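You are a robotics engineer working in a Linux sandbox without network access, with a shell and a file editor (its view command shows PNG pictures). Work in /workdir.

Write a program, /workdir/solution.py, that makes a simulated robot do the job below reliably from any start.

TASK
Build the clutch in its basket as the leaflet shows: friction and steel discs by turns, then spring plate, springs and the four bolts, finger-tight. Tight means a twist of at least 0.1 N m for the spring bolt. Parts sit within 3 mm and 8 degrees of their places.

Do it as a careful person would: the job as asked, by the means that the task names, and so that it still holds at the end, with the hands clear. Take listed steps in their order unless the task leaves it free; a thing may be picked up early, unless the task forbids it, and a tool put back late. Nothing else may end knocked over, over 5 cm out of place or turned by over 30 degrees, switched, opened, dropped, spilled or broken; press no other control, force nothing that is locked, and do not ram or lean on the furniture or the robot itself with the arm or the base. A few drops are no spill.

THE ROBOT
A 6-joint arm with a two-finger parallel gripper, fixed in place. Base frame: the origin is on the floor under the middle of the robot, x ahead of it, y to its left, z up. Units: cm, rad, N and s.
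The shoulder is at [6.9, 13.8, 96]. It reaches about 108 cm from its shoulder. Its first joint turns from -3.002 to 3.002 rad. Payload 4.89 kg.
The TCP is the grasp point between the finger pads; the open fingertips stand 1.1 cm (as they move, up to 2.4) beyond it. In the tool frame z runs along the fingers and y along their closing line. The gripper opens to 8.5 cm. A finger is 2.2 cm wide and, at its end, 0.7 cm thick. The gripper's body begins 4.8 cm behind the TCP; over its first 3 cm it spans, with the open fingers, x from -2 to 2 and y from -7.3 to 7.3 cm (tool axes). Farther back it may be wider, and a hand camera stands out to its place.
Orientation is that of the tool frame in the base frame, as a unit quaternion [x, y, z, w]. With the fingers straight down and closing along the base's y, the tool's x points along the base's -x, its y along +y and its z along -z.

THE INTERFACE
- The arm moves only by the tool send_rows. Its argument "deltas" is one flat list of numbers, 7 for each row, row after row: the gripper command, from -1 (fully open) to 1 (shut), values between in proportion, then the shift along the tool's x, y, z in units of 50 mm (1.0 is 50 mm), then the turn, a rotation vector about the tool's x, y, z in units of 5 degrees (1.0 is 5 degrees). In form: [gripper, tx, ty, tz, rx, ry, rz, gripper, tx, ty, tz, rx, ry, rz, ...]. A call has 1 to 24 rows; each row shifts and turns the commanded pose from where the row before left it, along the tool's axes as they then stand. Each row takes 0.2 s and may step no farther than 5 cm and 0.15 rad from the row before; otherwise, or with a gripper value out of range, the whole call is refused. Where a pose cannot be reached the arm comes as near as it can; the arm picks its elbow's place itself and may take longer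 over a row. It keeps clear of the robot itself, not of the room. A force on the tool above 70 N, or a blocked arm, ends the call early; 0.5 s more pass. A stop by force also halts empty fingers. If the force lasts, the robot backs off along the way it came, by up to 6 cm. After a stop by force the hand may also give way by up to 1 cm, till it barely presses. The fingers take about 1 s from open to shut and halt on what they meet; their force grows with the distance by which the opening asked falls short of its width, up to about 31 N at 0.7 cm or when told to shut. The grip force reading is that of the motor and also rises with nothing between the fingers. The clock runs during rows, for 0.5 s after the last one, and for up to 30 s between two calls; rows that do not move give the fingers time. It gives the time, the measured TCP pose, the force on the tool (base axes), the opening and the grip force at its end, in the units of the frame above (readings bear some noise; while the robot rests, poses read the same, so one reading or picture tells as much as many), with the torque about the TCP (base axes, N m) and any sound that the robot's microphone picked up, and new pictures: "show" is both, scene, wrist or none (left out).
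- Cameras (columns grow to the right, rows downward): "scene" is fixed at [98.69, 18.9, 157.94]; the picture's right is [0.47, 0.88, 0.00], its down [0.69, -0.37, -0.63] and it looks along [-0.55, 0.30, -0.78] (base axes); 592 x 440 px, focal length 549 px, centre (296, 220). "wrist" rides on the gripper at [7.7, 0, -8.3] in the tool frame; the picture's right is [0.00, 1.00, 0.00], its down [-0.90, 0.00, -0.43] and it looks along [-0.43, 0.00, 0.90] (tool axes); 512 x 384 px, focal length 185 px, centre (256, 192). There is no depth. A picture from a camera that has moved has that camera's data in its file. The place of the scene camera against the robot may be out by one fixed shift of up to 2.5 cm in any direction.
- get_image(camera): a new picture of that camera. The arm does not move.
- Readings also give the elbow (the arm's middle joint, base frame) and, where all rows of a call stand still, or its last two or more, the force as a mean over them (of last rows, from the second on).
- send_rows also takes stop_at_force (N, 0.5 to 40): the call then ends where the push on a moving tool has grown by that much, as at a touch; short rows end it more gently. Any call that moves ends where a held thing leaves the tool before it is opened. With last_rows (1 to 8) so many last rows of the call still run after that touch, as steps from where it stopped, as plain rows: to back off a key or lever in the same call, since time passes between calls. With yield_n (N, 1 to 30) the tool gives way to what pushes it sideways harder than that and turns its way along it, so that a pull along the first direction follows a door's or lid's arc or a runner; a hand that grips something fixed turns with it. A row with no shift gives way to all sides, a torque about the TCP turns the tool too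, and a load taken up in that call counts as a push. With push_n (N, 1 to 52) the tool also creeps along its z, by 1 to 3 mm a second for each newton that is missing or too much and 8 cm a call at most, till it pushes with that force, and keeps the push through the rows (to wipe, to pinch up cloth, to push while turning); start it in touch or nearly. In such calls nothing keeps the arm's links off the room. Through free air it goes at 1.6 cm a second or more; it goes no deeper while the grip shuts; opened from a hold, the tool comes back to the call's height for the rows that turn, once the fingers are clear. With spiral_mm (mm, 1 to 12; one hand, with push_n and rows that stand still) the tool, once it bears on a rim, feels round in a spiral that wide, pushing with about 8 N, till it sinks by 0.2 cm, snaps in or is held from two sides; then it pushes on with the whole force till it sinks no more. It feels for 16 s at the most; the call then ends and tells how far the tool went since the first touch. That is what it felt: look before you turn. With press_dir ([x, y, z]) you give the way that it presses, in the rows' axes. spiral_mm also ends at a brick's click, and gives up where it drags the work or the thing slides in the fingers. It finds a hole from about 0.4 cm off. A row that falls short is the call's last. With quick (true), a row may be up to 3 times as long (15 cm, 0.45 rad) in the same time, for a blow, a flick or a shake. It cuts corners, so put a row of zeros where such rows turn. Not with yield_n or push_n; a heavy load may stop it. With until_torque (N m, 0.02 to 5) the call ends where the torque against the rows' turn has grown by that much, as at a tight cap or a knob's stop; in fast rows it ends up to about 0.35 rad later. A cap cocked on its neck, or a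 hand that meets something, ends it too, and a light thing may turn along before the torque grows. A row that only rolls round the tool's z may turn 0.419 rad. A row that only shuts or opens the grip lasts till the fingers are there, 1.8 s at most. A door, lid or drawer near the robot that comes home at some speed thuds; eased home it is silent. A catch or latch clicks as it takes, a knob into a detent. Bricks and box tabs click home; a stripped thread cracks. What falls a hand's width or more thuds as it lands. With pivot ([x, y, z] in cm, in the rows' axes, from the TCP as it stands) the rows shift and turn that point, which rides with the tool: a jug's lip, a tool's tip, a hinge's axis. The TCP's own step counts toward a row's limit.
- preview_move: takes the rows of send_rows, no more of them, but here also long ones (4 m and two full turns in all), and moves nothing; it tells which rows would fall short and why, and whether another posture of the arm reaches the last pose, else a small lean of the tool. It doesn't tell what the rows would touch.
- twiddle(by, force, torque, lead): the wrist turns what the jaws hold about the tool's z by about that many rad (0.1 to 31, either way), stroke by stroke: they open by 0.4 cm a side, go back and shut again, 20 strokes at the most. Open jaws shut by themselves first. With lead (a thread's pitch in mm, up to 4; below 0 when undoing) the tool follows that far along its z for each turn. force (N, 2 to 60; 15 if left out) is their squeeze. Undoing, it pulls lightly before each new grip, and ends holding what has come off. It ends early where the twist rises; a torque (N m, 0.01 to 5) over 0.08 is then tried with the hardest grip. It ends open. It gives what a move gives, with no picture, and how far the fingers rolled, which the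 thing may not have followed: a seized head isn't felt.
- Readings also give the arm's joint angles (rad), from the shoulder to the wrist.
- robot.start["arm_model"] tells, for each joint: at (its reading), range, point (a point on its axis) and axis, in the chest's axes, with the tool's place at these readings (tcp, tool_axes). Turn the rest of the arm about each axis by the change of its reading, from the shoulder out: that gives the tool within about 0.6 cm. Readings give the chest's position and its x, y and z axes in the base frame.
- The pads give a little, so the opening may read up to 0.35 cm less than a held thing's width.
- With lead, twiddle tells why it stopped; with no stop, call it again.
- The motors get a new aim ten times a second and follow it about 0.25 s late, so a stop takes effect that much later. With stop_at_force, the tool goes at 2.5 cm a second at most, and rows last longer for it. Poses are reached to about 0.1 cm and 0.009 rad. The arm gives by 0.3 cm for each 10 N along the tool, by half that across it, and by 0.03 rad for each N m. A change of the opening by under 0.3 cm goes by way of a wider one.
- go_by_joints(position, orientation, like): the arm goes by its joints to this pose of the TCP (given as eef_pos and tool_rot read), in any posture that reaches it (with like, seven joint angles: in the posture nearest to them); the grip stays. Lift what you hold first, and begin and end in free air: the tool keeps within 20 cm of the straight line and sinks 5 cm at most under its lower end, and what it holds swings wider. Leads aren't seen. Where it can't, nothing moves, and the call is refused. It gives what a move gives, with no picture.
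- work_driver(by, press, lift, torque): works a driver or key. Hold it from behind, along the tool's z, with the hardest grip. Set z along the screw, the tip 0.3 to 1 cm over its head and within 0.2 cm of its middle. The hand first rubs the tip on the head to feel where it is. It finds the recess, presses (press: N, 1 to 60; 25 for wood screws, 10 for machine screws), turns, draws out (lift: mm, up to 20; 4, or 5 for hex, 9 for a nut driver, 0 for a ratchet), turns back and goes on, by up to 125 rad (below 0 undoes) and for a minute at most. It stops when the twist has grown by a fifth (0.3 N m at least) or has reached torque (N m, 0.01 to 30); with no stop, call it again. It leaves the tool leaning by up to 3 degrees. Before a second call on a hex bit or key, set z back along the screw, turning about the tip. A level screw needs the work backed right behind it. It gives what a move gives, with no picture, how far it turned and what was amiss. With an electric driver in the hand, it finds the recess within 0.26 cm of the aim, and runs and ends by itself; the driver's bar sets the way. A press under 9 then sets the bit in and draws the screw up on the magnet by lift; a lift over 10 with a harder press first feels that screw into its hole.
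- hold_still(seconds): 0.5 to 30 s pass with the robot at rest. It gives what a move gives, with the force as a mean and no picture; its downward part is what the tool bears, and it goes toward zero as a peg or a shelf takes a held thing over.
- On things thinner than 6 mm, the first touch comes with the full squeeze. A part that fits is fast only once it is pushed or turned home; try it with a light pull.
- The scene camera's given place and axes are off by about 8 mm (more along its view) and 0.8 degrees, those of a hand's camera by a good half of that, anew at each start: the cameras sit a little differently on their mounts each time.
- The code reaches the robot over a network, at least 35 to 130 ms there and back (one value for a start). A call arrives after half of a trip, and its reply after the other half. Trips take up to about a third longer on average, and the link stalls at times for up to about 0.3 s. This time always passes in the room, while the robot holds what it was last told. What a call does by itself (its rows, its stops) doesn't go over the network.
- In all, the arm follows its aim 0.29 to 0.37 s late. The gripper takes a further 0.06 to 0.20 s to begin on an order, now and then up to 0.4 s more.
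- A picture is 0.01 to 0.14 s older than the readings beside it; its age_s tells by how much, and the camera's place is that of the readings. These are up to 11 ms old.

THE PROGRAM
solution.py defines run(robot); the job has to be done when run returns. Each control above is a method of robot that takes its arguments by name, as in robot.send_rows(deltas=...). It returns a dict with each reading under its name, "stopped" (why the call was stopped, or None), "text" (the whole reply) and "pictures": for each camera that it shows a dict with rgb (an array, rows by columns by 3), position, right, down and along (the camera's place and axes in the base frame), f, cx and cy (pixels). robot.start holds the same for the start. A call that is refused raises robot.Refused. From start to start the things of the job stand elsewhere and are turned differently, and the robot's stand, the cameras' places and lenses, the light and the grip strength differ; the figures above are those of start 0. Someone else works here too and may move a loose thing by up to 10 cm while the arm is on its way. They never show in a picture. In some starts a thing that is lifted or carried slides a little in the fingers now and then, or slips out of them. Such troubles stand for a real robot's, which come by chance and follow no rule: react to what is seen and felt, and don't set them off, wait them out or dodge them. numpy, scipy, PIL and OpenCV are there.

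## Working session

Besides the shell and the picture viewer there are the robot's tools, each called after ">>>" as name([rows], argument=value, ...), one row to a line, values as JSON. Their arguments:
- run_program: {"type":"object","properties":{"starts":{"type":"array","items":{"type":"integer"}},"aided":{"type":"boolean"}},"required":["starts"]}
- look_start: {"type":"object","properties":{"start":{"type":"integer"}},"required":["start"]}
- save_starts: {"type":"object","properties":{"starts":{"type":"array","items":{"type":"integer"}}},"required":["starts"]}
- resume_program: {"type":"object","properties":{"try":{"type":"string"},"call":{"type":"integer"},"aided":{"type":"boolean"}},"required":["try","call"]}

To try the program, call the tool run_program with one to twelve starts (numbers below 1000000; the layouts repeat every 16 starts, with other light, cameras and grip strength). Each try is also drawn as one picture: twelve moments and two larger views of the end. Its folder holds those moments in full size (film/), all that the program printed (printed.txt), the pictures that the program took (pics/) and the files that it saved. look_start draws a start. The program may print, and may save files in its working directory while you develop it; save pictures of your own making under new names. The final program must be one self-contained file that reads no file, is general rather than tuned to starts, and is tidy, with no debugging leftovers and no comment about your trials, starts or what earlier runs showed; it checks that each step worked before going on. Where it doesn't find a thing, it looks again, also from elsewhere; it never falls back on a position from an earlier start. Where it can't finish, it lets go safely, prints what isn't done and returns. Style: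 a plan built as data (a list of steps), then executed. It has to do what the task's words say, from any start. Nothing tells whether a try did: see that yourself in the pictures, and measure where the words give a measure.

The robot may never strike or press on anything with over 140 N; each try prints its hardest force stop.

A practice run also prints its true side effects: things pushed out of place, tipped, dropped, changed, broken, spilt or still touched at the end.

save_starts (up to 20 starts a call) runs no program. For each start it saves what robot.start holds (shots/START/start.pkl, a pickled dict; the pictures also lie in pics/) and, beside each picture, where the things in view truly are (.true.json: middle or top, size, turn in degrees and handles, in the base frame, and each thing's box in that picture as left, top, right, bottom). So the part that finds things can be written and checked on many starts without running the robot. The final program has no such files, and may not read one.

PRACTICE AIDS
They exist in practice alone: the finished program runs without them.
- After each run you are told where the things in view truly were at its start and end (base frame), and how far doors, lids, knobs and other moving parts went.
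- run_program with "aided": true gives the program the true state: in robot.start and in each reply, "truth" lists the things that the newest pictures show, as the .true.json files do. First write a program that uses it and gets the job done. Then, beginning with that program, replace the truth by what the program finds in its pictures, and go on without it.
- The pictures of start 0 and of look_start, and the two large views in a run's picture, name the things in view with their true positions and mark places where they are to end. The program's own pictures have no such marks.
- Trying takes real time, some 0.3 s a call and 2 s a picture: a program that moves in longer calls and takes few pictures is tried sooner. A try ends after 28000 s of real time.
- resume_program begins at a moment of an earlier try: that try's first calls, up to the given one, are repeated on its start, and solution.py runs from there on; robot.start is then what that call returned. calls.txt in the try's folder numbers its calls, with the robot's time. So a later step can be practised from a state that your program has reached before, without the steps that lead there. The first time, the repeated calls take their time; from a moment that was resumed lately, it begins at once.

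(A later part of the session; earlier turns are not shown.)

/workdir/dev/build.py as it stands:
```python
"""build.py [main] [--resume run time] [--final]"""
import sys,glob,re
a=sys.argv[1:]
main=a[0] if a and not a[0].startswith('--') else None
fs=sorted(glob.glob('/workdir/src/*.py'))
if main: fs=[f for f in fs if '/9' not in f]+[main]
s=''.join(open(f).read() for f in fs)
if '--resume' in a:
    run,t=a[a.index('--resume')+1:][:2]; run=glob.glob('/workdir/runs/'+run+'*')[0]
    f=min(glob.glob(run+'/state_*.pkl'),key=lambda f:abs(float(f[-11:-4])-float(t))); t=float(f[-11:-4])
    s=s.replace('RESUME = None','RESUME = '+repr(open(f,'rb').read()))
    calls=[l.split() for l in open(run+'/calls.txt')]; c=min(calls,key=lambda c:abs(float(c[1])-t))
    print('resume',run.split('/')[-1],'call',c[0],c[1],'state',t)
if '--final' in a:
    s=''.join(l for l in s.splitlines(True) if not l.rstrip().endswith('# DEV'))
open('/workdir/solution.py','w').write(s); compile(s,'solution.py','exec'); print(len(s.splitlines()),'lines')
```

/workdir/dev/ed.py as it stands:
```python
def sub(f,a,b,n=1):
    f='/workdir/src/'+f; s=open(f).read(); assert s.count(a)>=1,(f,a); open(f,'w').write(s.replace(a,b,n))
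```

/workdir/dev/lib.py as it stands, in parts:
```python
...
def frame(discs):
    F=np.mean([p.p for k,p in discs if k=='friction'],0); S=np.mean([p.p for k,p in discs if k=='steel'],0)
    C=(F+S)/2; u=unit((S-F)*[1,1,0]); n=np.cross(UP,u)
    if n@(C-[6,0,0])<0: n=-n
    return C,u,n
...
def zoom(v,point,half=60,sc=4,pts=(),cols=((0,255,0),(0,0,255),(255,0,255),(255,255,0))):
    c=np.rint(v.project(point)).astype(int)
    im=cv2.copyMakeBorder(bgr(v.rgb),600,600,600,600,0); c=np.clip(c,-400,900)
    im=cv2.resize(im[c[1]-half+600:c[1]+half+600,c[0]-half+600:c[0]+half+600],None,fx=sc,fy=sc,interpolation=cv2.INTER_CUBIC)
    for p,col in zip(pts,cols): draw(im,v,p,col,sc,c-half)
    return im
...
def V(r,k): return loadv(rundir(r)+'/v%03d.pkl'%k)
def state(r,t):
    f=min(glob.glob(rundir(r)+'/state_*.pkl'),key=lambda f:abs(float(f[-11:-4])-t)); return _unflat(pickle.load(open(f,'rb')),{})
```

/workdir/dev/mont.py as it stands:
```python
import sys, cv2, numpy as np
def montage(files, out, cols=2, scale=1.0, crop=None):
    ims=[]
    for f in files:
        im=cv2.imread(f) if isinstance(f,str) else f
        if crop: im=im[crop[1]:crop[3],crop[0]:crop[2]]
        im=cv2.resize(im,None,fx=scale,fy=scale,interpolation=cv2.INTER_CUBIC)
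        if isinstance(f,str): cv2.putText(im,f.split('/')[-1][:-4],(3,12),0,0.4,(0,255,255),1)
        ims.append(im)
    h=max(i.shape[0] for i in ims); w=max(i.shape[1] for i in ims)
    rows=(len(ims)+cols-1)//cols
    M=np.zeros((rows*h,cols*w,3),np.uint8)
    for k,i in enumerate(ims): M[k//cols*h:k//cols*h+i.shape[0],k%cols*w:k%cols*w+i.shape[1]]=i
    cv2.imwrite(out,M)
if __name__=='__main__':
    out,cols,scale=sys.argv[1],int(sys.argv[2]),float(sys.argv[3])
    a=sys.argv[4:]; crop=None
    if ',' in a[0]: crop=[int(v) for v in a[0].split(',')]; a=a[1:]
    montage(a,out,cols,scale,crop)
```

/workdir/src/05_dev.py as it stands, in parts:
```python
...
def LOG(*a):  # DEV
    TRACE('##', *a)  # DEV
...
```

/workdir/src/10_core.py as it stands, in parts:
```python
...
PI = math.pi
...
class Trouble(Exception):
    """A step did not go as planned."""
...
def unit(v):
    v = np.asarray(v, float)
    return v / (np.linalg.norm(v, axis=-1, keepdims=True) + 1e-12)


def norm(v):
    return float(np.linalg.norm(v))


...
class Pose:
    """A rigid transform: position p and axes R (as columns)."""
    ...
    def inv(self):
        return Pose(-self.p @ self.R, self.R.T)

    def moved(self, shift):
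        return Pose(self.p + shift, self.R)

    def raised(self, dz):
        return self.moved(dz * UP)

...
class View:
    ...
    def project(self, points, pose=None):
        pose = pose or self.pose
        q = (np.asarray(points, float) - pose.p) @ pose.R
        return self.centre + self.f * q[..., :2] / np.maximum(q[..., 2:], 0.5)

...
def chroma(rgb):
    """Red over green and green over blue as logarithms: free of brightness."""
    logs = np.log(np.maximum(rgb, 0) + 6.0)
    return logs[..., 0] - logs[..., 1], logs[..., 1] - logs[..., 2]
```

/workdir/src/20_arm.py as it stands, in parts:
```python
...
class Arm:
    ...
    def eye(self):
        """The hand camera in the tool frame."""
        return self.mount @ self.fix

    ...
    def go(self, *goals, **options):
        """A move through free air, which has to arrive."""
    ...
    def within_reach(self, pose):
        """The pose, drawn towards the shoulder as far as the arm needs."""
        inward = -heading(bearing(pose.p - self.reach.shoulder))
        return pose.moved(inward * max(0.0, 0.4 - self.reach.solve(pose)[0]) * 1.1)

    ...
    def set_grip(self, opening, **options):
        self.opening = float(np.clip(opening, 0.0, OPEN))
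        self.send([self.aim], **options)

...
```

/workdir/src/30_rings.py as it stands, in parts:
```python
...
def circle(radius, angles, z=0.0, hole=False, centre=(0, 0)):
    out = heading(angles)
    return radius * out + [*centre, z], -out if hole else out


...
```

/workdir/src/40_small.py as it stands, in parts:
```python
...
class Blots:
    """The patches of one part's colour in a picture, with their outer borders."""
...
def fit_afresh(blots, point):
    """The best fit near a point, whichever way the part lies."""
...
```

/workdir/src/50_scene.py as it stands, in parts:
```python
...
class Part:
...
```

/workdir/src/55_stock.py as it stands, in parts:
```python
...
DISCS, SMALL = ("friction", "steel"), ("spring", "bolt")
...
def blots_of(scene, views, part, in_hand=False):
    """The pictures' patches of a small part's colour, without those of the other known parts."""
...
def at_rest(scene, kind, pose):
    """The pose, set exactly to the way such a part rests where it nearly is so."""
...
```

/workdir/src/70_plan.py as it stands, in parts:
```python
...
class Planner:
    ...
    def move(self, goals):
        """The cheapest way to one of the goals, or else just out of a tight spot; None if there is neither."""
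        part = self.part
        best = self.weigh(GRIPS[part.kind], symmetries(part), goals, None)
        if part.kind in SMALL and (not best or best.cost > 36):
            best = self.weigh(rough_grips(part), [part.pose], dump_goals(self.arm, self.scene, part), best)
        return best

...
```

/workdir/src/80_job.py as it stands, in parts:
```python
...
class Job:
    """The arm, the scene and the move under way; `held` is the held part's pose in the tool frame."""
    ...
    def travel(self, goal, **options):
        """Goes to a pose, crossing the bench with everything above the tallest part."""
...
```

```bash
cd /workdir && cat > /tmp/v.py <<'EOF'
exec(open('dev/lib.py').read())
j=state('028_start53',777); sc=j.scene
P=sc.frame([19.7,-12.9,1.4])
ims=[zoom(V('028_start53',k),P,40,4) for k in (106,107,108,119,120,121,131,132)]
im=np.vstack([np.hstack(ims[:4]),np.hstack(ims[4:])]); cv2.imwrite('/tmp/a.png',im)
EOF
python3 /tmp/v.py; cat src/40_small.py
```

```text
# ---------------------------------------------------------------- springs and bolts, by their coloured silhouettes

# Solids of revolution about each part's z axis: (inner radius, outer radius, bottom, top).
SHAPES = {
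    "friction": [(DISC_BORE, 5.6, -0.3, 0.0)],
    "steel": [(TOOTH_RADIUS, DISC_RADIUS, -0.2, 0.0)],
    "plate": [(0.0, DISC_RADIUS, -0.5, 0.0), (0.0, 1.1, 0.0, 1.6)],
    "spring": [(0.0, 0.825, -1.25, 1.25)],
    "bolt": [(0.0, 0.25, -1.2, 0.0), (0.0, 0.95, 0.0, 0.2), (0.0, 0.67, 0.2, 1.1)],
}
RIM = heading(np.arange(20) * PI / 10)


def tint(view, kind):
    """Above zero where the picture has the colour of springs or of bolts."""
    rgb = cv2.GaussianBlur(view.rgb, (0, 0), 0.5) + 6.0
    red, yellow = chroma(rgb)
    if kind == "spring":
        core = red - yellow - 0.42
        glare = np.minimum.reduce([red - 0.13, red - 2.2 * yellow - 0.02, (rgb[..., 0] - 185) / 200])
        return np.where(cv2.dilate(core, np.ones((15, 15))) > 0.1, np.maximum(core, glare), core)
    core = cv2.morphologyEx((yellow - red > 0.3).astype(np.uint8), cv2.MORPH_OPEN, np.ones((2, 2), np.uint8))
    apart = cv2.distanceTransform(1 - core, cv2.DIST_L2, 3)
    behind = ((apart > 3) & (view.free > 0)).astype(np.float32) + 1e-4

    def over_background(image):
        return image - cv2.GaussianBlur(image * behind, (0, 0), 2.5) / cv2.GaussianBlur(behind, (0, 0), 2.5)

    grey = rgb.mean(2)
    glint = np.minimum(over_background(grey) - 60, grey - 170) / 150
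    fringe = np.maximum(over_background(yellow - np.maximum(red - 0.3, 0)) - 0.28, glint)
    return np.where(core > 0, np.maximum(fringe, 0.1), np.minimum(fringe, 0.2 * (3.5 - apart)))


def rims(kind):
    return [np.vstack([outer * RIM + z * UP for z in heights]) for _, outer, *heights in SHAPES[kind]]


def hulls(view, pieces, pose):
    """The convex outline of each piece in the picture."""
    corners = [view.project(pose(piece)) for piece in pieces]
    return [c[cv2.convexHull(c.astype(np.float32), returnPoints=False)[:, 0]] for c in corners]


def beyond(outlines, pixels):
    """How many pixels outside the outlines each pixel lies; below zero inside."""
    distances = []
    for corners in outlines:
        normals = unit(np.roll(corners, -1, 0) - corners)[:, ::-1] * [1, -1]
        distances.append((pixels @ normals.T - np.sum(normals * corners, 1)).max(1))
    return np.min(distances, 0)


def silhouette(view, kind, pose, margin=0):
    mask = np.zeros(view.free.shape, np.uint8)
    for corners in hulls(view, rims(kind), pose):
        cv2.fillConvexPoly(mask, np.rint(np.clip(corners, -2000, 2000) * 16).astype(np.int32), 1, shift=4)
    return cv2.dilate(mask, np.ones((2 * margin + 1,) * 2, np.uint8)) > 0


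class Blots:
    """The patches of one part's colour in a picture, with their outer borders."""

    def __init__(self, view, kind, hidden=None):
        self.view, self.kind, self.hidden = view, kind, hidden
        self.free = view.free.copy()
        fine = cv2.resize(tint(view, kind), None, fx=3, fy=3, interpolation=cv2.INTER_LINEAR) > 0
        fine = cv2.morphologyEx(fine.astype(np.uint8), cv2.MORPH_CLOSE, np.ones((7, 7), np.uint8))
        borders = [b for b in cv2.findContours(fine, cv2.RETR_EXTERNAL, cv2.CHAIN_APPROX_NONE)[0]
                   if cv2.contourArea(b) > 60]
        self.mask = cv2.drawContours(np.zeros_like(fine), borders, -1, 1, -1)[1::3, 1::3] * self.free
        self.borders = np.vstack([np.full((1, 2), -9.0)] + [(b[::4, 0] - 1) / 3 for b in borders])

    def scale(self, point):
        return self.view.f / max((point - self.view.pose.p) @ self.view.pose.axis, 1.0)

    def strike(self, pose, sought=None):
        """Takes a part that is accounted for out of the picture, except where the sought part is in front of it."""
        covered = silhouette(self.view, self.kind, pose, 2)
        if sought and self.scale(sought.p) > self.scale(pose.p):
            covered &= ~(silhouette(self.view, self.kind, sought, 2) & ~silhouette(self.view, self.kind, pose))
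        self.mask[covered], self.free[covered] = 0, 0

    def border_near(self, pose, reach):
        pixels = self.borders[self.view.sample(self.free, self.borders[None], cv2.INTER_NEAREST)[0] > 0]
        pixels = pixels[beyond(hulls(self.view, rims(self.kind), pose), pixels) < reach * self.scale(pose.p)]
        if self.hidden and len(pixels):
            rays, eye = self.view.rays(pixels), self.view.pose.p
            pixels = pixels[~self.hidden(self.view, eye + rays * (rays @ (pose.p - eye) - 0.3)[:, None])]
        return pixels

    def middles(self):
        depth = cv2.distanceTransform(self.mask, cv2.DIST_L2, 3)
        depth = cv2.GaussianBlur(depth, (0, 0), 1.0)
        return np.argwhere((depth > 1.5) & (depth >= cv2.dilate(depth, np.ones((7, 7)))))[:, ::-1].astype(float)

    def overlap(self, pose):
        """Areas in square cm: the part's silhouette in view, its coloured share, and colour just outside it."""
        inside, around = (silhouette(self.view, self.kind, pose, m) & (self.free > 0) for m in (0, 3))
        counts = [inside.sum(), self.mask[inside].sum(), self.mask[around & ~inside].sum()]
        return np.array(counts, float) / self.scale(pose.p) ** 2


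def fit_blots(blots, pose, spread=(1, 1, 1, 1, 1, 1e-5), reaches=(0.7, 0.3), axes=None):
    """Refines a spring's or bolt's pose; `spread` is its doubt along and about the axes. Also rates the fit."""
    spread, prior, pieces = np.array(spread, float), pose, rims(blots[0].kind)
    axes = np.kron(np.eye(2), pose.R if axes is None else axes)
    so_far = np.zeros(6)
    for reach in reaches:
        seen = [(b.view, b.border_near(pose, reach), b.scale(pose.p)) for b in blots]
        seen = [entry for entry in seen if len(entry[1]) >= 6]
        if not seen:
            return pose, 0.0

        def residuals(x):
            trial = prior.nudged(axes @ ((so_far + x) * spread))
            misses = [beyond(hulls(view, pieces, trial), pixels) for view, pixels, _ in seen]
            return np.concatenate(misses + [np.tile(0.15 * (so_far + x), 16)])

        x = solve(residuals, 6, 3.0 * reach, 12)
        closeness = np.exp(-0.5 * residuals(x)[:-96] ** 2).mean()
        so_far = so_far + x
        pose = prior.nudged(axes @ (so_far * spread))
    whole, coloured, spilt = sum(b.overlap(pose) for b in blots)
    return pose, closeness * coloured / (whole + spilt + 1e-6)


def along_axis(point, axis):
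    return Pose(point, turn(swing(UP, unit(axis))))


def fit_afresh(blots, point):
    """The best fit near a point, whichever way the part lies."""
    kind = blots[0].kind
    ring = heading(np.arange(6) * PI / 6) if kind == "spring" else heading(np.arange(8) * PI / 4) - 0.35 * UP
    axes = [UP, *ring] + [-UP] * (kind == "bolt")
    nearest = sorted(blots, key=lambda b: -b.overlap(Pose(point))[1] * b.scale(point))[:3]
    trials = [fit_blots(nearest, along_axis(point, axis), reaches=(0.8,)) for axis in axes]
    best = sorted(trials, key=lambda trial: -trial[1])[:2]
    pose, rating = max((fit_blots(blots, pose) for pose, _ in best), key=lambda trial: trial[1])
    return along_axis(pose.p, -pose.axis if kind == "spring" and pose.axis[2] < 0 else pose.axis), rating


def find_small(views, kind, heights, allowed, known=(), hidden=None):
    """Every spring or bolt that two or more views agree on, as (pose, rating)."""
    blots, found = [Blots(view, kind, hidden) for view in views], []
    for pose in known:
        for b in blots:
            b.strike(pose)
    tried = []
    for _ in range(8):
        rays = [b.view.on_plane(b.middles(), z) for b in blots for z in heights]
        points = np.vstack(rays)
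        points = points[allowed(points)]
        for point in tried:
            points = points[np.linalg.norm(points - point, axis=1) > 1.2]
        if not len(points):
            break
        votes = 0.0
        for b in blots:
            pixels = b.view.project(points)[None]
            colour = b.view.sample(cv2.GaussianBlur(b.mask.astype(np.float32), (0, 0), 2.0), pixels)[0]
            votes = votes + (b.view.sample(b.free, pixels, cv2.INTER_NEAREST)[0] > 0) * (1.6 * colour - 0.6)
        if votes.max() < 1.15:
            break
        tried.append(points[votes.argmax()])
        pose, rating = fit_afresh(blots, tried[-1])
        if rating > 0.3 and heights[0] - 0.6 < pose.p[2] < heights[-1] + 0.6 and allowed(pose.p):
            found.append((pose, rating))
            for b in blots:
                b.strike(pose)
    return found
```

View /tmp/a.png

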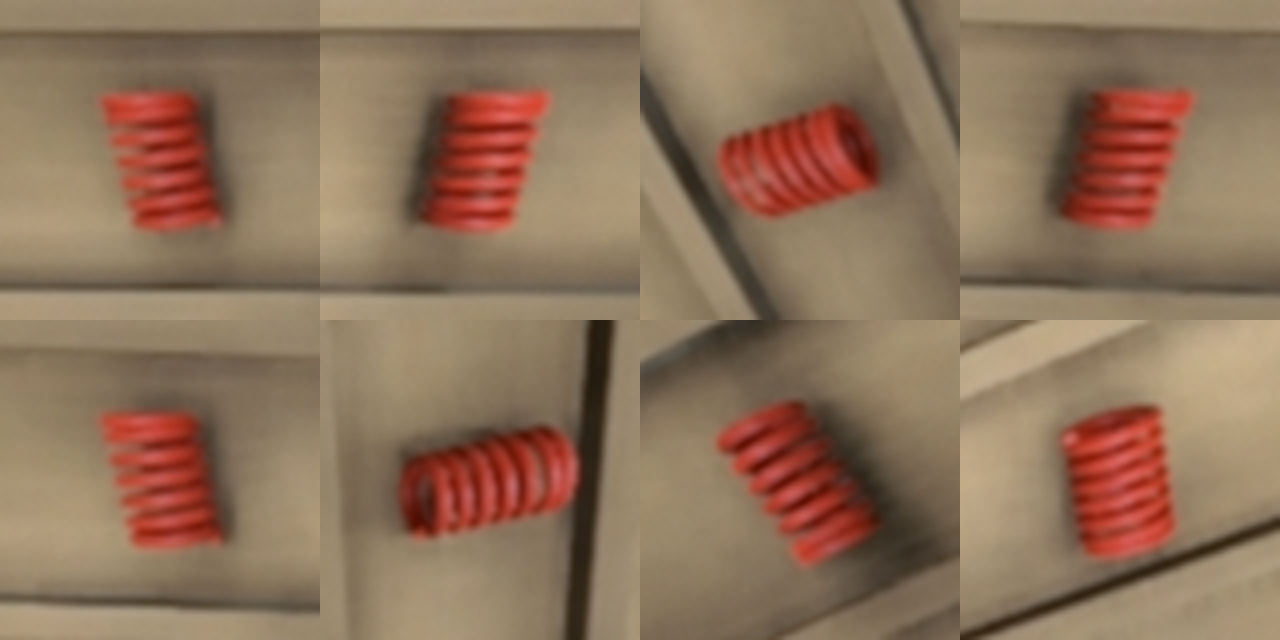

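```bash
cd /workdir && cat > /tmp/v.py <<'EOF'
exec(open('dev/lib.py').read())
j=state('028_start53',777); sc=j.scene
P=sc.frame([19.7,-12.9,1.4])
src=open('src/40_small.py').read()
rows=[]
for K in (7,13,17):
    exec(src.replace('np.ones((7, 7), np.uint8))\n        borders',f'cv2.getStructuringElement(cv2.MORPH_ELLIPSE,({K},{K})) if {K}>7 else np.ones((7,7),np.uint8))\n        borders'))
    ims=[]
    for ks in ((106,107,108),(119,120,121),(131,132,133)):
        vs=[V('028_start53',k) for k in ks]
        bl=[Blots(v,'spring') for v in vs]
        pose,r=fit_afresh(bl,P)
        print(K,ks,round(r,2),sc.frame.inv()(pose.p).round(2),round(math.degrees(pose.tilt)))
        for b in bl[:2]:
            im=zoom(b.view,P,26,4); c=np.rint(b.view.project(P)).astype(int)
            for q in b.borders:
                x,y=(q-(c-26)+0.5)*4-0.5
                cv2.circle(im,(int(x),int(y)),1,(0,255,0),-1)
            ims.append(im)
    rows.append(np.hstack(ims))
cv2.imwrite('/tmp/a.png',np.vstack(rows))
EOF
python3 /tmp/v.py
```

```text
7 (106, 107, 108) 0.33 [ 19.67 -13.     1.14] 88
7 (119, 120, 121) 0.33 [ 19.8  -12.99   1.2 ] 87
7 (131, 132, 133) 0.4 [ 19.87 -12.91   1.15] 86
13 (106, 107, 108) 0.35 [ 19.69 -12.99   1.14] 88
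13 (119, 120, 121) 0.33 [ 19.8  -12.99   1.21] 87
13 (131, 132, 133) 0.41 [ 19.88 -12.91   1.15] 86
17 (106, 107, 108) 0.35 [ 19.72 -12.99   1.14] 88
17 (119, 120, 121) 0.33 [ 19.79 -12.98   1.23] 87
17 (131, 132, 133) 0.43 [ 19.87 -12.91   1.15] 86
```

View /tmp/a.png

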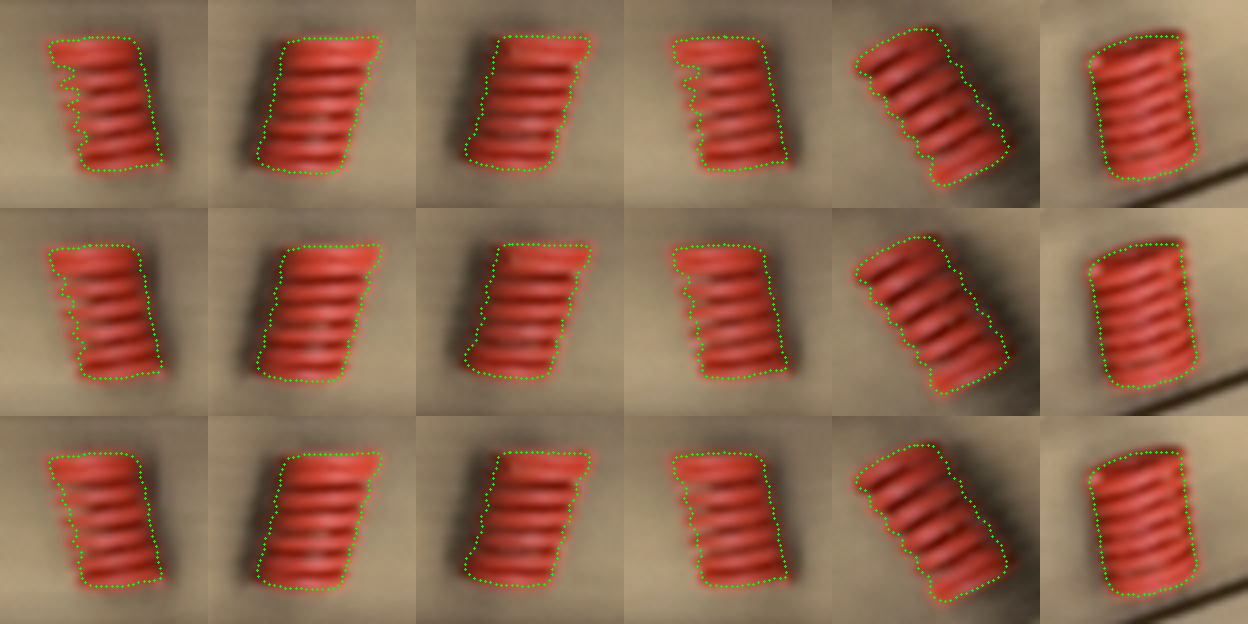

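```bash
cd /workdir && cat > dev/t_spring.py <<'EOF'
exec(open('dev/lib.py').read())
import re
from multiprocessing import Pool
cases=[]
for r in sorted(glob.glob('runs/02[2378]_*')):
    L=open(r+'/trace.txt').read().splitlines(); cur=None
    for l in L:
        m=re.match(r'## plan (\S+) spring \[(.*?)\]',l)
        if m: cur=[r[5:],float(m[1]),[float(x) for x in m[2].split()],[]]
        elif l.startswith('picture') and cur: cur[3].append(int(l.split()[1]))
        elif l.startswith('##   refit spring') and cur:
            if float(l.split()[-2])>0.2: cases.append(cur)
            cur=None
        elif l.startswith('## plan'): cur=None
old=tint
def mk(frac):
  def new(view,kind):
    rgb = cv2.GaussianBlur(view.rgb, (0, 0), 0.5) + 6.0
    red, yellow = chroma(rgb)
    core = red - yellow - 0.42
    glare = np.minimum.reduce([red - 0.13, red - 2.2 * yellow - 0.02, (rgb[..., 0] - 185) / 200])
    excess = rgb @ np.float32([1,-2,1])
    fringe = (excess - frac*cv2.dilate(excess,np.ones((5,5))))/100
    near = cv2.dilate(core, np.ones((5, 5))) > 0.1
    core = np.where(near, np.maximum(core,np.minimum(fringe,core+0.35)), core)
    return np.where(cv2.dilate(core, np.ones((15, 15))) > 0.1, np.maximum(core, glare), core)
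  return new
def one(c):
    global tint
    r,t,p,ks=c; sc=state(r,t).scene; P=sc.frame(p); vs=[V(r,k) for k in ks]; out=[]
    sc.loose=[q for q in sc.loose if q.kind!='spring' or norm(q.pose.p-P)>1.2]
    sc.loose=[q for q in sc.loose if q.kind in SMALL]
    for f in (old,mk(0.5),mk(0.4),mk(0.3)):
        tint=f
        bl=blots_of(sc,vs,Part('spring',Pose(P)))
        pose,ra=fit_afresh(bl,P)
        out.append((ra,(at_rest(sc,'spring',pose).p-pose.p)[2],min(pose.tilt,abs(pose.tilt-PI/2))))
    return out
if __name__=='__main__':
    print(len(cases))
    with Pool(os.cpu_count()) as p: R=np.array(p.map(one,cases))
    for k in range(R.shape[1]):
        print(k,'rating pct',np.percentile(R[:,k,0],[0,5,25,50]).round(2),'dz mean',R[:,k,1].mean().round(3),'rms',np.sqrt((R[:,k,1]**2).mean()).round(3),'tilt',np.degrees(np.percentile(R[:,k,2],[50,90,100])).round(1))
EOF
nproc; time OMP_NUM_THREADS=1 python3 dev/t_spring.py
```

```text
2
112
0 rating pct [0.33 0.59 0.67 0.71] dz mean 0.055 rms 0.096 tilt [ 2.1  4.6 24.5]
1 rating pct [0.46 0.63 0.72 0.76] dz mean 0.034 rms 0.069 tilt [ 1.4  3.6 24.1]
2 rating pct [0.58 0.63 0.73 0.8 ] dz mean 0.012 rms 0.052 tilt [ 1.1  3.4 22.4]
3 rating pct [0.49 0.54 0.64 0.73] dz mean -0.011 rms 0.056 tilt [ 1.4  5.4 20.4]
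real	2m54.476s
user	5m37.611s
sys	0m1.896s
```

```bash
cd /workdir && cat > /tmp/e1.py <<'EOF'
exec(open('dev/ed.py').read())
sub('40_small.py', '''        core = red - yellow - 0.42
        glare = np.minimum.reduce([red - 0.13, red - 2.2 * yellow - 0.02, (rgb[..., 0] - 185) / 200])
        return np.where(cv2.dilate(core, np.ones((15, 15))) > 0.1, np.maximum(core, glare), core)
''', '''        core, excess = red - yellow - 0.42, rgb @ np.float32([1, -2, 1])
        fringe = np.minimum((excess - 0.4 * cv2.dilate(excess, np.ones((5, 5)))) / 100, core + 0.35)
        glare = np.minimum.reduce([red - 0.13, red - 2.2 * yellow - 0.02, (rgb[..., 0] - 185) / 200])
        return np.max([core] + [np.where(cv2.dilate(core, np.ones((size, size))) > 0.1, more, core)
                                for more, size in ((fringe, 5), (glare, 15))], 0)
''')
EOF
python3 /tmp/e1.py; python3 dev/build.py; cat dev/t_stock.py | head -40
```

```text
2077 lines
exec(open('dev/lib.py').read())
NAMES={'friction':'friction disc','steel':'toothed steel disc','plate':'spring plate','spring':'clutch spring','bolt':'spring bolt'}
if '-v' in sys.argv: TRACE=print
def scene_of(s):
    vs,h,discs,B=survey2(s); sc=Scene(B,np.array([6.9,13.8,96])); fl=[Pose(*x) for x in pickle.load(open('dev/flat.pkl','rb'))[s]]
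    sc.boards=[sc.aligned(p,PI/2) for p in fl[:2]]; sc.holders=[sc.aligned(fl[2],PI)]
    return sc,vs
if __name__=='__main__':
  for s in [int(a) for a in sys.argv[1:] if a[0]!='-'] or sorted(RUNS):
    sc,vs=scene_of(s); T=truth(s); t0=time.time()
    take_stock(sc,vs)
    pickle.dump(_flat(sc,{}),open(f'dev/scene_{s}.pkl','wb'))
    off=np.median([p.pose.p[:2]-min((t for t in T if t['name']==NAMES[p.kind]),key=lambda t:norm(p.pose.p-t['centre']))['centre'][:2] for p in sc.loose],0)
    print(s,{k:sum(p.kind==k for p in sc.loose) for k in STOCK},round(time.time()-t0),off.round(2))
    for p in sc.loose:
        t=min((t for t in T if t['name']==NAMES[p.kind]),key=lambda t:norm(p.pose.p-t['centre']))
        c=p.pose([0,0,{'friction':-.15,'steel':-.1,'plate':.55,'spring':0,'bolt':-.05}[p.kind]]); e=c-t['centre']-[*off,sc.z-74]
        dy=math.degrees(wrap(p.pose.yaw-math.radians(t['yaw']),PITCH[p.kind])) if p.kind in PITCH else 0
        if np.abs(e).max()>.19 or abs(math.degrees(p.pose.tilt)-t['tilt'])>5 or abs(dy)>3: print('     ',p.kind,e.round(2),round(math.degrees(p.pose.tilt)),t['tilt'],round(dy,1))
```

```bash
cd /workdir && cat > dev/mk_drop.py <<'EOF'
s=open('src/90_main.py').read()
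s+='''
_poise=Job.poise
_drops=[]
def poise(self,pose,rise):
    arm=self.arm
    if not hasattr(Job,'rng'): Job.rng=np.random.default_rng(int(abs(arm.eye.p[0])*1e5)+SEED)
    kind=self.move.part.kind
    if kind in KINDS and self.move.goal.use=='basket' and _drops.count(kind)<KINDS[kind] and Job.rng.random()<0.5:
        _drops.append(kind)
        goal=arm.within_reach(pose.raised(rise) @ self.held.inv())
        d=(arm.aim.p-goal.p)*[1,1,0]
        off=unit(d)*min(norm(d),Job.rng.uniform(0,12))
        self.travel(goal.moved(off).raised(1.0))
        LOG('DROP',kind,self.scene.frame.inv()(arm.pose(self.held.p)).round(1))
        arm.set_grip(arm.width+0.8)
        arm.go(arm.aim,rest=3)
        raise Trouble('injected drop')
    _poise(self,pose,rise)
Job.poise=poise
'''
import sys
s+=f'SEED={sys.argv[1]}\nKINDS={sys.argv[2]}\n'
open('dev/main_drop.py','w').write(s)
EOF
python3 dev/mk_drop.py 1 "dict(spring=2,bolt=2)"; python3 dev/build.py dev/main_drop.py
```

```text
2098 lines
```

>>> run_program(starts=[64,65,70,75])

```text
start 64: the program ran to its end; ended at 2120 s after 640 calls; force stops 0; side effects: none; picture: runs/031_start64/film.png
truly, at the start (base frame, cm): friction disc middle [24.8, 49.2, 75.5], turned 1.0 degrees; toothed steel disc middle [62.5, 47.8, 75.5], turned 11.0 degrees; friction disc middle [10.4, 49.1, 75.5], turned 23.0 degrees; toothed steel disc middle [76.8, 48.7, 75.5], turned 25.0 degrees; friction disc middle [24.7, 63.6, 75.5], turned 45.0 degrees; toothed steel disc middle [61.6, 62.2, 75.5], turned 39.0 degrees; friction disc middle [10.3, 63.5, 75.5], turned 67.0 degrees; spring plate middle [72.2, 65.7, 76.4], turned -76.0 degrees; clutch spring middle [28.8, 47.8, 76.9], turned 132.0 degrees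; clutch spring middle [43.6, 52.1, 75.2], turned -164.0 degrees; clutch spring middle [45.3, 47.9, 77.1], turned 0.0 degrees; clutch spring middle [47.1, 52.1, 75.2], turned 164.0 degrees; spring bolt middle [36.1, 42.9, 75.8], turned 0.0 degrees; spring bolt middle [32.9, 38.6, 75.1], turned 26.0 degrees; spring bolt middle [45.3, 42.9, 75.8], turned 0.0 degrees; spring bolt middle [49.9, 42.9, 75.8], turned 0.0 degrees
truly, at the end (base frame, cm): friction disc middle [43.0, 63.1, 79.0], turned 180.0 degrees; spring plate middle [43.0, 62.9, 80.2], turned -90.0 degrees; clutch spring middle [41.1, 64.8, 80.9], turned 171.0 degrees; clutch spring middle [44.8, 61.1, 80.9], turned -119.0 degrees; clutch spring middle [44.8, 64.9, 80.9], turned -103.0 degrees; clutch spring middle [41.1, 61.2, 80.9], turned 149.0 degrees; spring bolt middle [44.8, 64.8, 82.2], turned -19.0 degrees; spring bolt middle [41.2, 64.8, 82.2], turned -160.0 degrees; spring bolt middle [41.2, 61.2, 82.1], turned -175.0 degrees; spring bolt middle [44.8, 61.2, 82.2], turned 30.0 degrees; clutch leaflet middle [49.1, 87.8, 87.3], turned -11.0 degrees; bolt holder middle [42.3, 45.5, 75.4], turned -1.0 degrees; disc board middle [69.2, 55.4, 74.7], turned 4.0 degrees; disc board middle [17.5, 56.3, 74.7], turned 1.0 degrees
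friction disc (layer 7): the arm was stopped: stopped in row 1: the held thing left the tool; the commanded pose is now the measured one
spring 1: injected drop
spring 1: injected drop
bolt 1: injected drop
bolt 1: injected drop
bolt 4: the arm was stopped: stopped in row 7: the held thing left the tool; the commanded pose is now the measured one
The clutch is built.

start 65: the program ran to its end; ended at 2070 s after 627 calls; force stops 0; side effects: none; picture: runs/031_start65/film.png
truly, at the start (base frame, cm): friction disc middle [44.8, 33.9, 75.5], turned -45.0 degrees; toothed steel disc middle [71.9, 4.9, 75.5], turned -36.0 degrees; friction disc middle [34.6, 44.1, 75.5], turned -23.0 degrees; toothed steel disc middle [82.5, -4.9, 75.5], turned -22.0 degrees; friction disc middle [55.0, 44.0, 75.5], turned -1.0 degrees; toothed steel disc middle [81.6, 15.5, 75.5], turned -8.0 degrees; friction disc middle [44.9, 54.2, 75.5], turned 21.0 degrees; spring plate middle [83.8, 6.6, 76.6], turned 97.0 degrees; clutch spring middle [58.3, 32.2, 75.2], turned -13.0 degrees; clutch spring middle [63.1, 25.1, 75.2], turned -11.0 degrees; clutch spring middle [65.8, 22.9, 75.2], turned 50.0 degrees; clutch spring middle [70.9, 23.4, 77.2], turned -115.0 degrees; spring bolt middle [47.5, 18.8, 75.1], turned 122.0 degrees; spring bolt middle [55.6, 19.2, 75.8], turned -45.0 degrees; spring bolt middle [54.3, 12.2, 75.1], turned 4.0 degrees; spring bolt middle [58.5, 10.0, 75.1], turned 175.0 degrees
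truly, at the end (base frame, cm): friction disc middle [71.5, 31.8, 79.0], turned -105.0 degrees; spring plate middle [71.4, 31.9, 80.2], turned 45.0 degrees; clutch spring middle [68.8, 31.9, 80.9], turned -47.0 degrees; clutch spring middle [71.4, 34.4, 80.9], turned 47.0 degrees; clutch spring middle [74.0, 31.9, 80.9], turned 49.0 degrees; clutch spring middle [71.5, 29.2, 80.9], turned 132.0 degrees; spring bolt middle [71.4, 34.4, 82.2], turned -41.0 degrees; spring bolt middle [68.8, 31.8, 82.1], turned 101.0 degrees; spring bolt middle [71.4, 29.2, 82.2], turned 79.0 degrees; spring bolt middle [74.0, 31.8, 82.2], turned 165.0 degrees; clutch leaflet middle [90.8, 46.5, 87.3], turned -44.0 degrees; bolt holder middle [58.2, 18.9, 75.4], turned -50.0 degrees; disc board middle [82.0, 5.3, 74.7], turned -43.0 degrees; disc board middle [44.8, 44.1, 74.7], turned -45.0 degrees
spring 1: injected drop
spring 2: injected drop
spring 4: the arm was stopped: stopped in row 17: the held thing left the tool; the commanded pose is now the measured one
bolt 1: injected drop
bolt 2: injected drop
The clutch is built.

start 70: the program ran to its end; ended at 2276 s after 718 calls; force stops 0; side effects: none; picture: runs/031_start70/film.png
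truly, at the start (base frame, cm): friction disc middle [18.1, 64.7, 75.5], turned -1.0 degrees; toothed steel disc middle [57.7, 64.2, 75.5], turned 5.0 degrees; friction disc middle [3.7, 65.0, 75.5], turned 21.0 degrees; toothed steel disc middle [72.0, 63.6, 75.5], turned 19.0 degrees; friction disc middle [18.4, 79.1, 75.5], turned 43.0 degrees; toothed steel disc middle [58.2, 78.6, 75.5], turned 33.0 degrees; friction disc middle [4.0, 79.4, 75.5], turned 65.0 degrees; spring plate middle [68.8, 82.7, 76.3], turned 74.0 degrees; clutch spring middle [32.3, 66.4, 75.2], turned 110.0 degrees; clutch spring middle [35.7, 62.9, 77.1], turned 0.0 degrees; clutch spring middle [43.2, 67.9, 75.2], turned -57.0 degrees; clutch spring middle [44.9, 59.5, 77.1], turned -24.0 degrees; spring bolt middle [29.7, 54.0, 75.1], turned 119.0 degrees; spring bolt middle [35.7, 57.9, 75.8], turned 0.0 degrees; spring bolt middle [36.2, 52.2, 75.1], turned 166.0 degrees; spring bolt middle [47.9, 53.1, 75.1], turned 2.0 degrees
truly, at the end (base frame, cm): friction disc middle [38.0, 78.0, 79.0], turned -60.0 degrees; friction disc middle [38.1, 77.9, 78.5], turned -120.0 degrees; spring plate middle [38.0, 78.0, 80.2], turned 90.0 degrees; clutch spring middle [36.2, 79.9, 80.9], turned -47.0 degrees; clutch spring middle [39.8, 79.8, 80.9], turned -51.0 degrees; clutch spring middle [39.9, 76.2, 80.9], turned 118.0 degrees; clutch spring middle [36.1, 76.1, 80.9], turned -76.0 degrees; spring bolt middle [36.2, 76.1, 82.1], turned -71.0 degrees; spring bolt middle [39.9, 79.8, 82.2], turned 1.0 degrees; spring bolt middle [39.9, 76.1, 82.2], turned 150.0 degrees; spring bolt middle [36.2, 79.8, 82.2], turned -21.0 degrees; clutch leaflet middle [30.4, 102.7, 87.3], turned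 -3.0 degrees; bolt holder middle [37.7, 60.4, 75.4], turned 0.0 degrees; disc board middle [65.1, 71.1, 74.7], turned -2.0 degrees; disc board middle [11.1, 72.0, 74.7], turned -1.0 degrees
spring 1: injected drop
spring 1: injected drop
bolt 2: injected drop
bolt 2: injected drop
The clutch is built.

start 75: the program ran to its end; ended at 2193 s after 693 calls; force stops 0; side effects: none; picture: runs/031_start75/film.png
truly, at the start (base frame, cm): friction disc middle [14.7, 56.5, 75.5], turned 3.0 degrees; toothed steel disc middle [51.8, 56.3, 75.5], turned 5.0 degrees; friction disc middle [0.4, 55.7, 75.5], turned 25.0 degrees; toothed steel disc middle [66.2, 55.7, 75.5], turned 18.0 degrees; friction disc middle [14.0, 70.8, 75.5], turned 47.0 degrees; toothed steel disc middle [52.4, 70.6, 75.5], turned 33.0 degrees; friction disc middle [-0.4, 70.1, 75.5], turned 69.0 degrees; spring plate middle [66.5, 64.9, 76.6], turned -137.0 degrees; clutch spring middle [27.0, 63.5, 75.2], turned -21.0 degrees; clutch spring middle [30.7, 57.9, 77.1], turned 0.0 degrees; clutch spring middle [33.6, 62.7, 75.2], turned -16.0 degrees; clutch spring middle [49.3, 57.0, 76.6], turned 29.0 degrees; spring bolt middle [26.1, 52.9, 75.8], turned 0.0 degrees; spring bolt middle [30.7, 52.9, 75.8], turned 0.0 degrees; spring bolt middle [35.3, 52.9, 75.8], turned 0.0 degrees; spring bolt middle [41.4, 46.7, 75.1], turned 139.0 degrees
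truly, at the end (base frame, cm): friction disc middle [33.1, 73.0, 79.0], turned -60.0 degrees; spring plate middle [33.0, 73.0, 80.2], turned -90.0 degrees; clutch spring middle [31.2, 74.8, 80.9], turned 27.0 degrees; clutch spring middle [31.2, 71.2, 80.9], turned -90.0 degrees; clutch spring middle [34.9, 74.7, 80.9], turned -96.0 degrees; clutch spring middle [34.8, 71.1, 80.9], turned 64.0 degrees; spring bolt middle [31.2, 74.8, 82.2], turned 3.0 degrees; spring bolt middle [34.9, 74.8, 82.2], turned -4.0 degrees; spring bolt middle [31.2, 71.1, 82.1], turned -2.0 degrees; spring bolt middle [34.9, 71.1, 82.2], turned -57.0 degrees; clutch leaflet middle [42.6, 96.2, 87.3], turned -9.0 degrees; bolt holder middle [33.0, 55.5, 75.4], turned 0.0 degrees; disc board middle [59.3, 63.2, 74.7], turned -2.0 degrees; disc board middle [7.2, 63.3, 74.7], turned 3.0 degrees
spring 1: injected drop
spring 3: injected drop
bolt 1: injected drop
bolt 2: injected drop
bolt 3: the bolt is not where it was
The clutch is built.
```

```bash
cd /workdir; for s in 64 65 70 75; do echo == $s; grep "^##" runs/031_start$s/trace.txt | grep "DROP\|plan.*spring\|plan.*bolt\|trouble\|tight\|stands" | awk '{k=$2$4$5$6$7$8$9; if($2=="plan"){ if (n++%2) next}; print}' | cut -c4-110 | sed 's/  */ /g;s/ lean 0 0 tilt 0 \[\]//' | grep -v "injected" | tr '\n' '|' ; echo; done
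```

```text
== 64
plan 281.8 friction [-18.3 -13.7 1.7] basket 1.0 w 1.22 lean 0 0 tilt 0 ['spring']|plan 290.0 spring [-14.2 -15.1 2.9] rest 10.0 w 1.65|trouble: the arm was stopped: stopped in row 1: the held thing left the tool; the commanded pose is now the|plan 326.4 spring [-14.3 -15.2 2.9] rest 10.0 w 1.65|plan 452.4 spring [ 2.3 -15.1 3.2] basket 0.1 w 1.65|DROP spring [ 1.9 -0.7 12.3]|plan 513.1 spring [0.1 3.1 6.9] basket 4.1 w 1.65|DROP spring [-0. 3.2 12.4]|plan 587.8 spring [-0.3 3.2 7. ] basket 2.7 w 1.65|plan 641.4 spring [-18.5 -1.4 1.8] basket 0.1 w 1.65|plan 672.0 spring [ 4.1 -10.9 1.3] basket 7.7 w 1.65|plan 705.2 spring [ 0.6 -10.9 1.3] basket 0.1 w 1.65|plan 735.6 bolt [ 6.8 -20.1 1.9] basket 0.2 w 1.33|DROP bolt [ 3.8 -5.8 12.4]|plan 792.7 bolt [ 2.1 -20.1 1.9] basket 0.1 w 1.33|DROP bolt [ 2.1 0.9 12.5]|plan 857.5 bolt [4. 0.6 6.7] rest 22.9 w 1.9 lean 5 51 tilt 54 []|plan 914.7 bolt [ -7.1 -20. 1.9] basket 0.2 w 1.33| tight 0.243 0.14|plan 1161.1 bolt [-10.1 -24.4 1.2] basket 0.0 w 1.33| tight 0.297 0.14|plan 1405.3 bolt [19. -8.1 1.4] hole 14.8 w 1.9 lean 0 60 tilt 0 []|plan 1458.5 bolt [ 6.6 -20.1 1.9] basket 0.1 w 1.33| tight 0.143 0.0|plan 1690.7 bolt [10.8 -6.9 1.1] rest 33.4 w 1.9 lean 8 21 tilt 129 []|plan 1749.1 bolt [18.6 -3.1 1.9] rest 30.7 w 1.9 lean 9 5 tilt 115 []|plan 1792.3 bolt [19.1 -8. 1.4] hole 14.9 w 1.9 lean 15 45 tilt 0 []|plan 1846.1 bolt [ 6.7 -20.2 1.9] basket 0.1 w 1.33|trouble: the arm was stopped: stopped in row 7: the held thing left the tool; the commanded pose is now the|plan 1901.5 bolt [ 6.3 -20.1 1.9] basket 0.1 w 1.33| tight 0.252 0.14|
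== 65
plan 358.2 spring [ 5.6 -6.4 3.2] basket 0.1 w 1.65|DROP spring [ 3.3 -1.6 12.4]|plan 404.1 spring [ 2.3 -10.3 1.3] basket 1.1 w 1.65|plan 460.2 spring [ -1.1 -10.7 1.2] basket 0.1 w 1.65|DROP spring [-1.5 -3.2 12.3]|plan 515.3 spring [-1.5 -3.3 7. ] basket 0.2 w 1.65|plan 559.9 spring [-9.6 -9. 1.3] basket 0.1 w 1.65|plan 589.3 spring [20.8 5.7 0.8] rest 15.3 w 1.65 lean 35 44 tilt 11 []|trouble: the arm was stopped: stopped in row 17: the held thing left the tool; the commanded pose is now th|plan 651.7 spring [25.5 1. 1.4] rest 14.3 w 1.65 lean 45 34 tilt 11 []|plan 718.1 spring [26. -6.2 1.9] basket 0.1 w 1.65|plan 749.4 bolt [ -2.3 -20.1 1.9] basket 0.2 w 1.33|DROP bolt [ 0.6 -5.3 12.3]|plan 804.1 bolt [ 0.8 -3.5 6.7] rest 36.2 w 1.9 lean 15 10 tilt 115 []|plan 851.6 bolt [ 6.3 -24.5 1.2] basket 0.0 w 1.33| tight 0.31 0.06|plan 1054.2 bolt [ -7.8 -26.1 1.2] basket 0.0 w 1.33|DROP bolt [-2.8 -3.6 12.2]|plan 1103.2 bolt [-2.9 -3.6 6.9] basket 0.0 w 1.33| tight 0.265 0.05|plan 1332.4 bolt [18.8 -6.8 1.6] rest 22.8 w 1.9 lean 5 51 tilt 54 []|plan 1392.9 bolt [18.8 -6.5 1.4] hole 14.8 w 1.9 lean 0 60 tilt 0 []|plan 1456.6 bolt [ 6.7 -21.6 1.9] basket 0.1 w 1.33| tight 0.168 -0.08|plan 1704.0 bolt [ 1.8 -26. 1.1] rest 32.7 w 1.9 lean 0 51 tilt 129 []|plan 1763.3 bolt [ 19. -11.5 1.6] rest 25.4 w 1.9 lean 54 21 tilt 54 []|plan 1826.3 bolt [ 19. -11.5 1.4] hole 14.8 w 1.9 lean 0 60 tilt 0 []| tight 0.307 0.08|
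== 70
plan 385.9 spring [ 5.2 -10.1 1.2] basket 0.1 w 1.65|DROP spring [ 2.6 -0.9 12.1]|plan 433.6 spring [ -5.7 -11.6 1.3] basket 1.4 w 1.65|DROP spring [ 1.6 1.4 12. ]|plan 509.1 spring [-0. -5.5 6.5] rest 12.5 w 1.65 lean 45 45 tilt 0 []|plan 567.3 spring [ -2.3 -15.1 3.2] basket 0.1 w 1.65|plan 597.6 spring [-19.7 -1. 1.9] basket 0.1 w 1.65|plan 636.8 spring [ 6.9 -18.5 3.1] basket 0.1 w 1.65|plan 673.1 spring [6.5 5.2 2.8] rest 27.5 w 1.65 lean 0 0 tilt 90 []|plan 709.0 spring [ 19.7 -11.5 1.4] rest 14.4 w 1.65 lean 45 34 tilt 11 []|plan 774.8 spring [ 26.7 -16.8 1.9] basket 0.1 w 1.65|plan 811.2 bolt [ -2.4 -20. 1.9] basket 0.2 w 1.33| tight 0.247 0.08|plan 1014.4 bolt [ -8.4 -23.8 1.2] basket 0.3 w 1.33|DROP bolt [-3.5 -4.8 12.1]|plan 1063.2 bolt [ 9.9 -24.9 1.2] basket 0.0 w 1.33|DROP bolt [ 2.8 -9. 12.5]|plan 1130.3 bolt [ 6.6 -10.5 1. ] rest 22.6 w 1.9 lean 5 51 tilt 54 []|plan 1193.6 bolt [ 19.5 -16.6 1.4] hole 16.3 w 1.9 lean 45 15 tilt 0 []|plan 1268.1 bolt [ 6.8 -20.1 1.9] basket 0.1 w 1.33| tight 0.17 0.07|plan 1506.7 bolt [-9.2 -9.2 1.1] rest 32.7 w 1.9 lean 0 51 tilt 129 []|plan 1556.0 bolt [-19.9 -6.1 1.7] rest 25.2 w 1.9 lean 54 21 tilt 54 []|plan 1626.8 bolt [-19.8 -6.1 1.4] hole 14.8 w 1.9 lean 0 60 tilt 0 []|plan 1694.0 bolt [ -5.8 -22.4 2.4] basket 0.0 w 1.33| tight 0.16 -0.04|plan 1939.5 bolt [ 3. -26.3 1. ] rest 22.5 w 1.9 lean 5 51 tilt 54 []|plan 2000.1 bolt [ 19.4 -16.6 1.4] hole 16.4 w 1.9 lean 45 15 tilt 0 []|plan 2068.8 bolt [ 6.7 -20.2 1.9] basket 0.2 w 1.33| tight 0.228 0.09|
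== 75
plan 492.2 spring [ 0.6 -10.3 1.2] basket 0.1 w 1.65|DROP spring [ 1.3 -3.1 12.5]|plan 541.5 spring [ 1.4 -3.2 7. ] basket 0.4 w 1.65|plan 595.0 spring [-6. -9.5 1.2] basket 0.1 w 1.65|plan 628.0 spring [ -2.3 -15.1 3.2] basket 0.1 w 1.65|DROP spring [-2.1 -8.6 12.5]|plan 684.7 spring [-1.9 -8.7 1.2] basket 0.9 w 1.65|plan 749.8 spring [ 16.2 -15.9 2.6] basket 0.1 w 1.65|plan 790.9 bolt [ 2.3 -20.1 1.9] basket 0.1 w 1.33|DROP bolt [ 1.9 -8.5 12. ]|plan 841.0 bolt [ -2.3 -20. 1.9] basket 0.2 w 1.33| tight 0.175 0.17|plan 1073.9 bolt [ -6.9 -20.1 1.9] basket 0.1 w 1.33|DROP bolt [-3.2 -4.7 12.1]|plan 1136.7 bolt [-3.2 -4.8 6.4] basket 0.0 w 1.33| tight 0.178 0.18|plan 1393.2 bolt [ 8.3 -26.3 1.2] basket 0.0 w 1.33|trouble: the bolt is not where it was|plan 1467.0 bolt [ 1.9 -8.5 1.2] hole 13.7 w 1.9 lean 15 15 tilt 0 []|plan 1507.7 bolt [ 2.2 -20. 1.9] basket 0.2 w 1.33| tight 0.145 0.04|plan 1792.2 bolt [ 5.1 -24.4 1.1] rest 32.7 w 1.9 lean 0 51 tilt 129 []|plan 1854.1 bolt [ 18.9 -14.2 1.6] rest 22.8 w 1.9 lean 50 6 tilt 54 []|plan 1921.6 bolt [ 19. -14.6 1.4] hole 14.8 w 1.9 lean 0 60 tilt 0 []|plan 1966.7 bolt [ 6.9 -20.2 1.9] basket 0.2 w 1.33| tight 0.18 0.17|
```

```bash
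cd /workdir && python3 dev/mk_drop.py 2 "dict(friction=1,steel=1,plate=1)"; sed -i 's/Job.rng.random()<0.5/Job.rng.random()<(1 if kind=="plate" else 0.6)/; s/Job.rng.uniform(0,12)/Job.rng.uniform(0,20)/' dev/main_drop.py; echo "del PLAN[9:]" >> dev/main_drop.py; python3 dev/build.py dev/main_drop.py
```

```text
2099 lines
```

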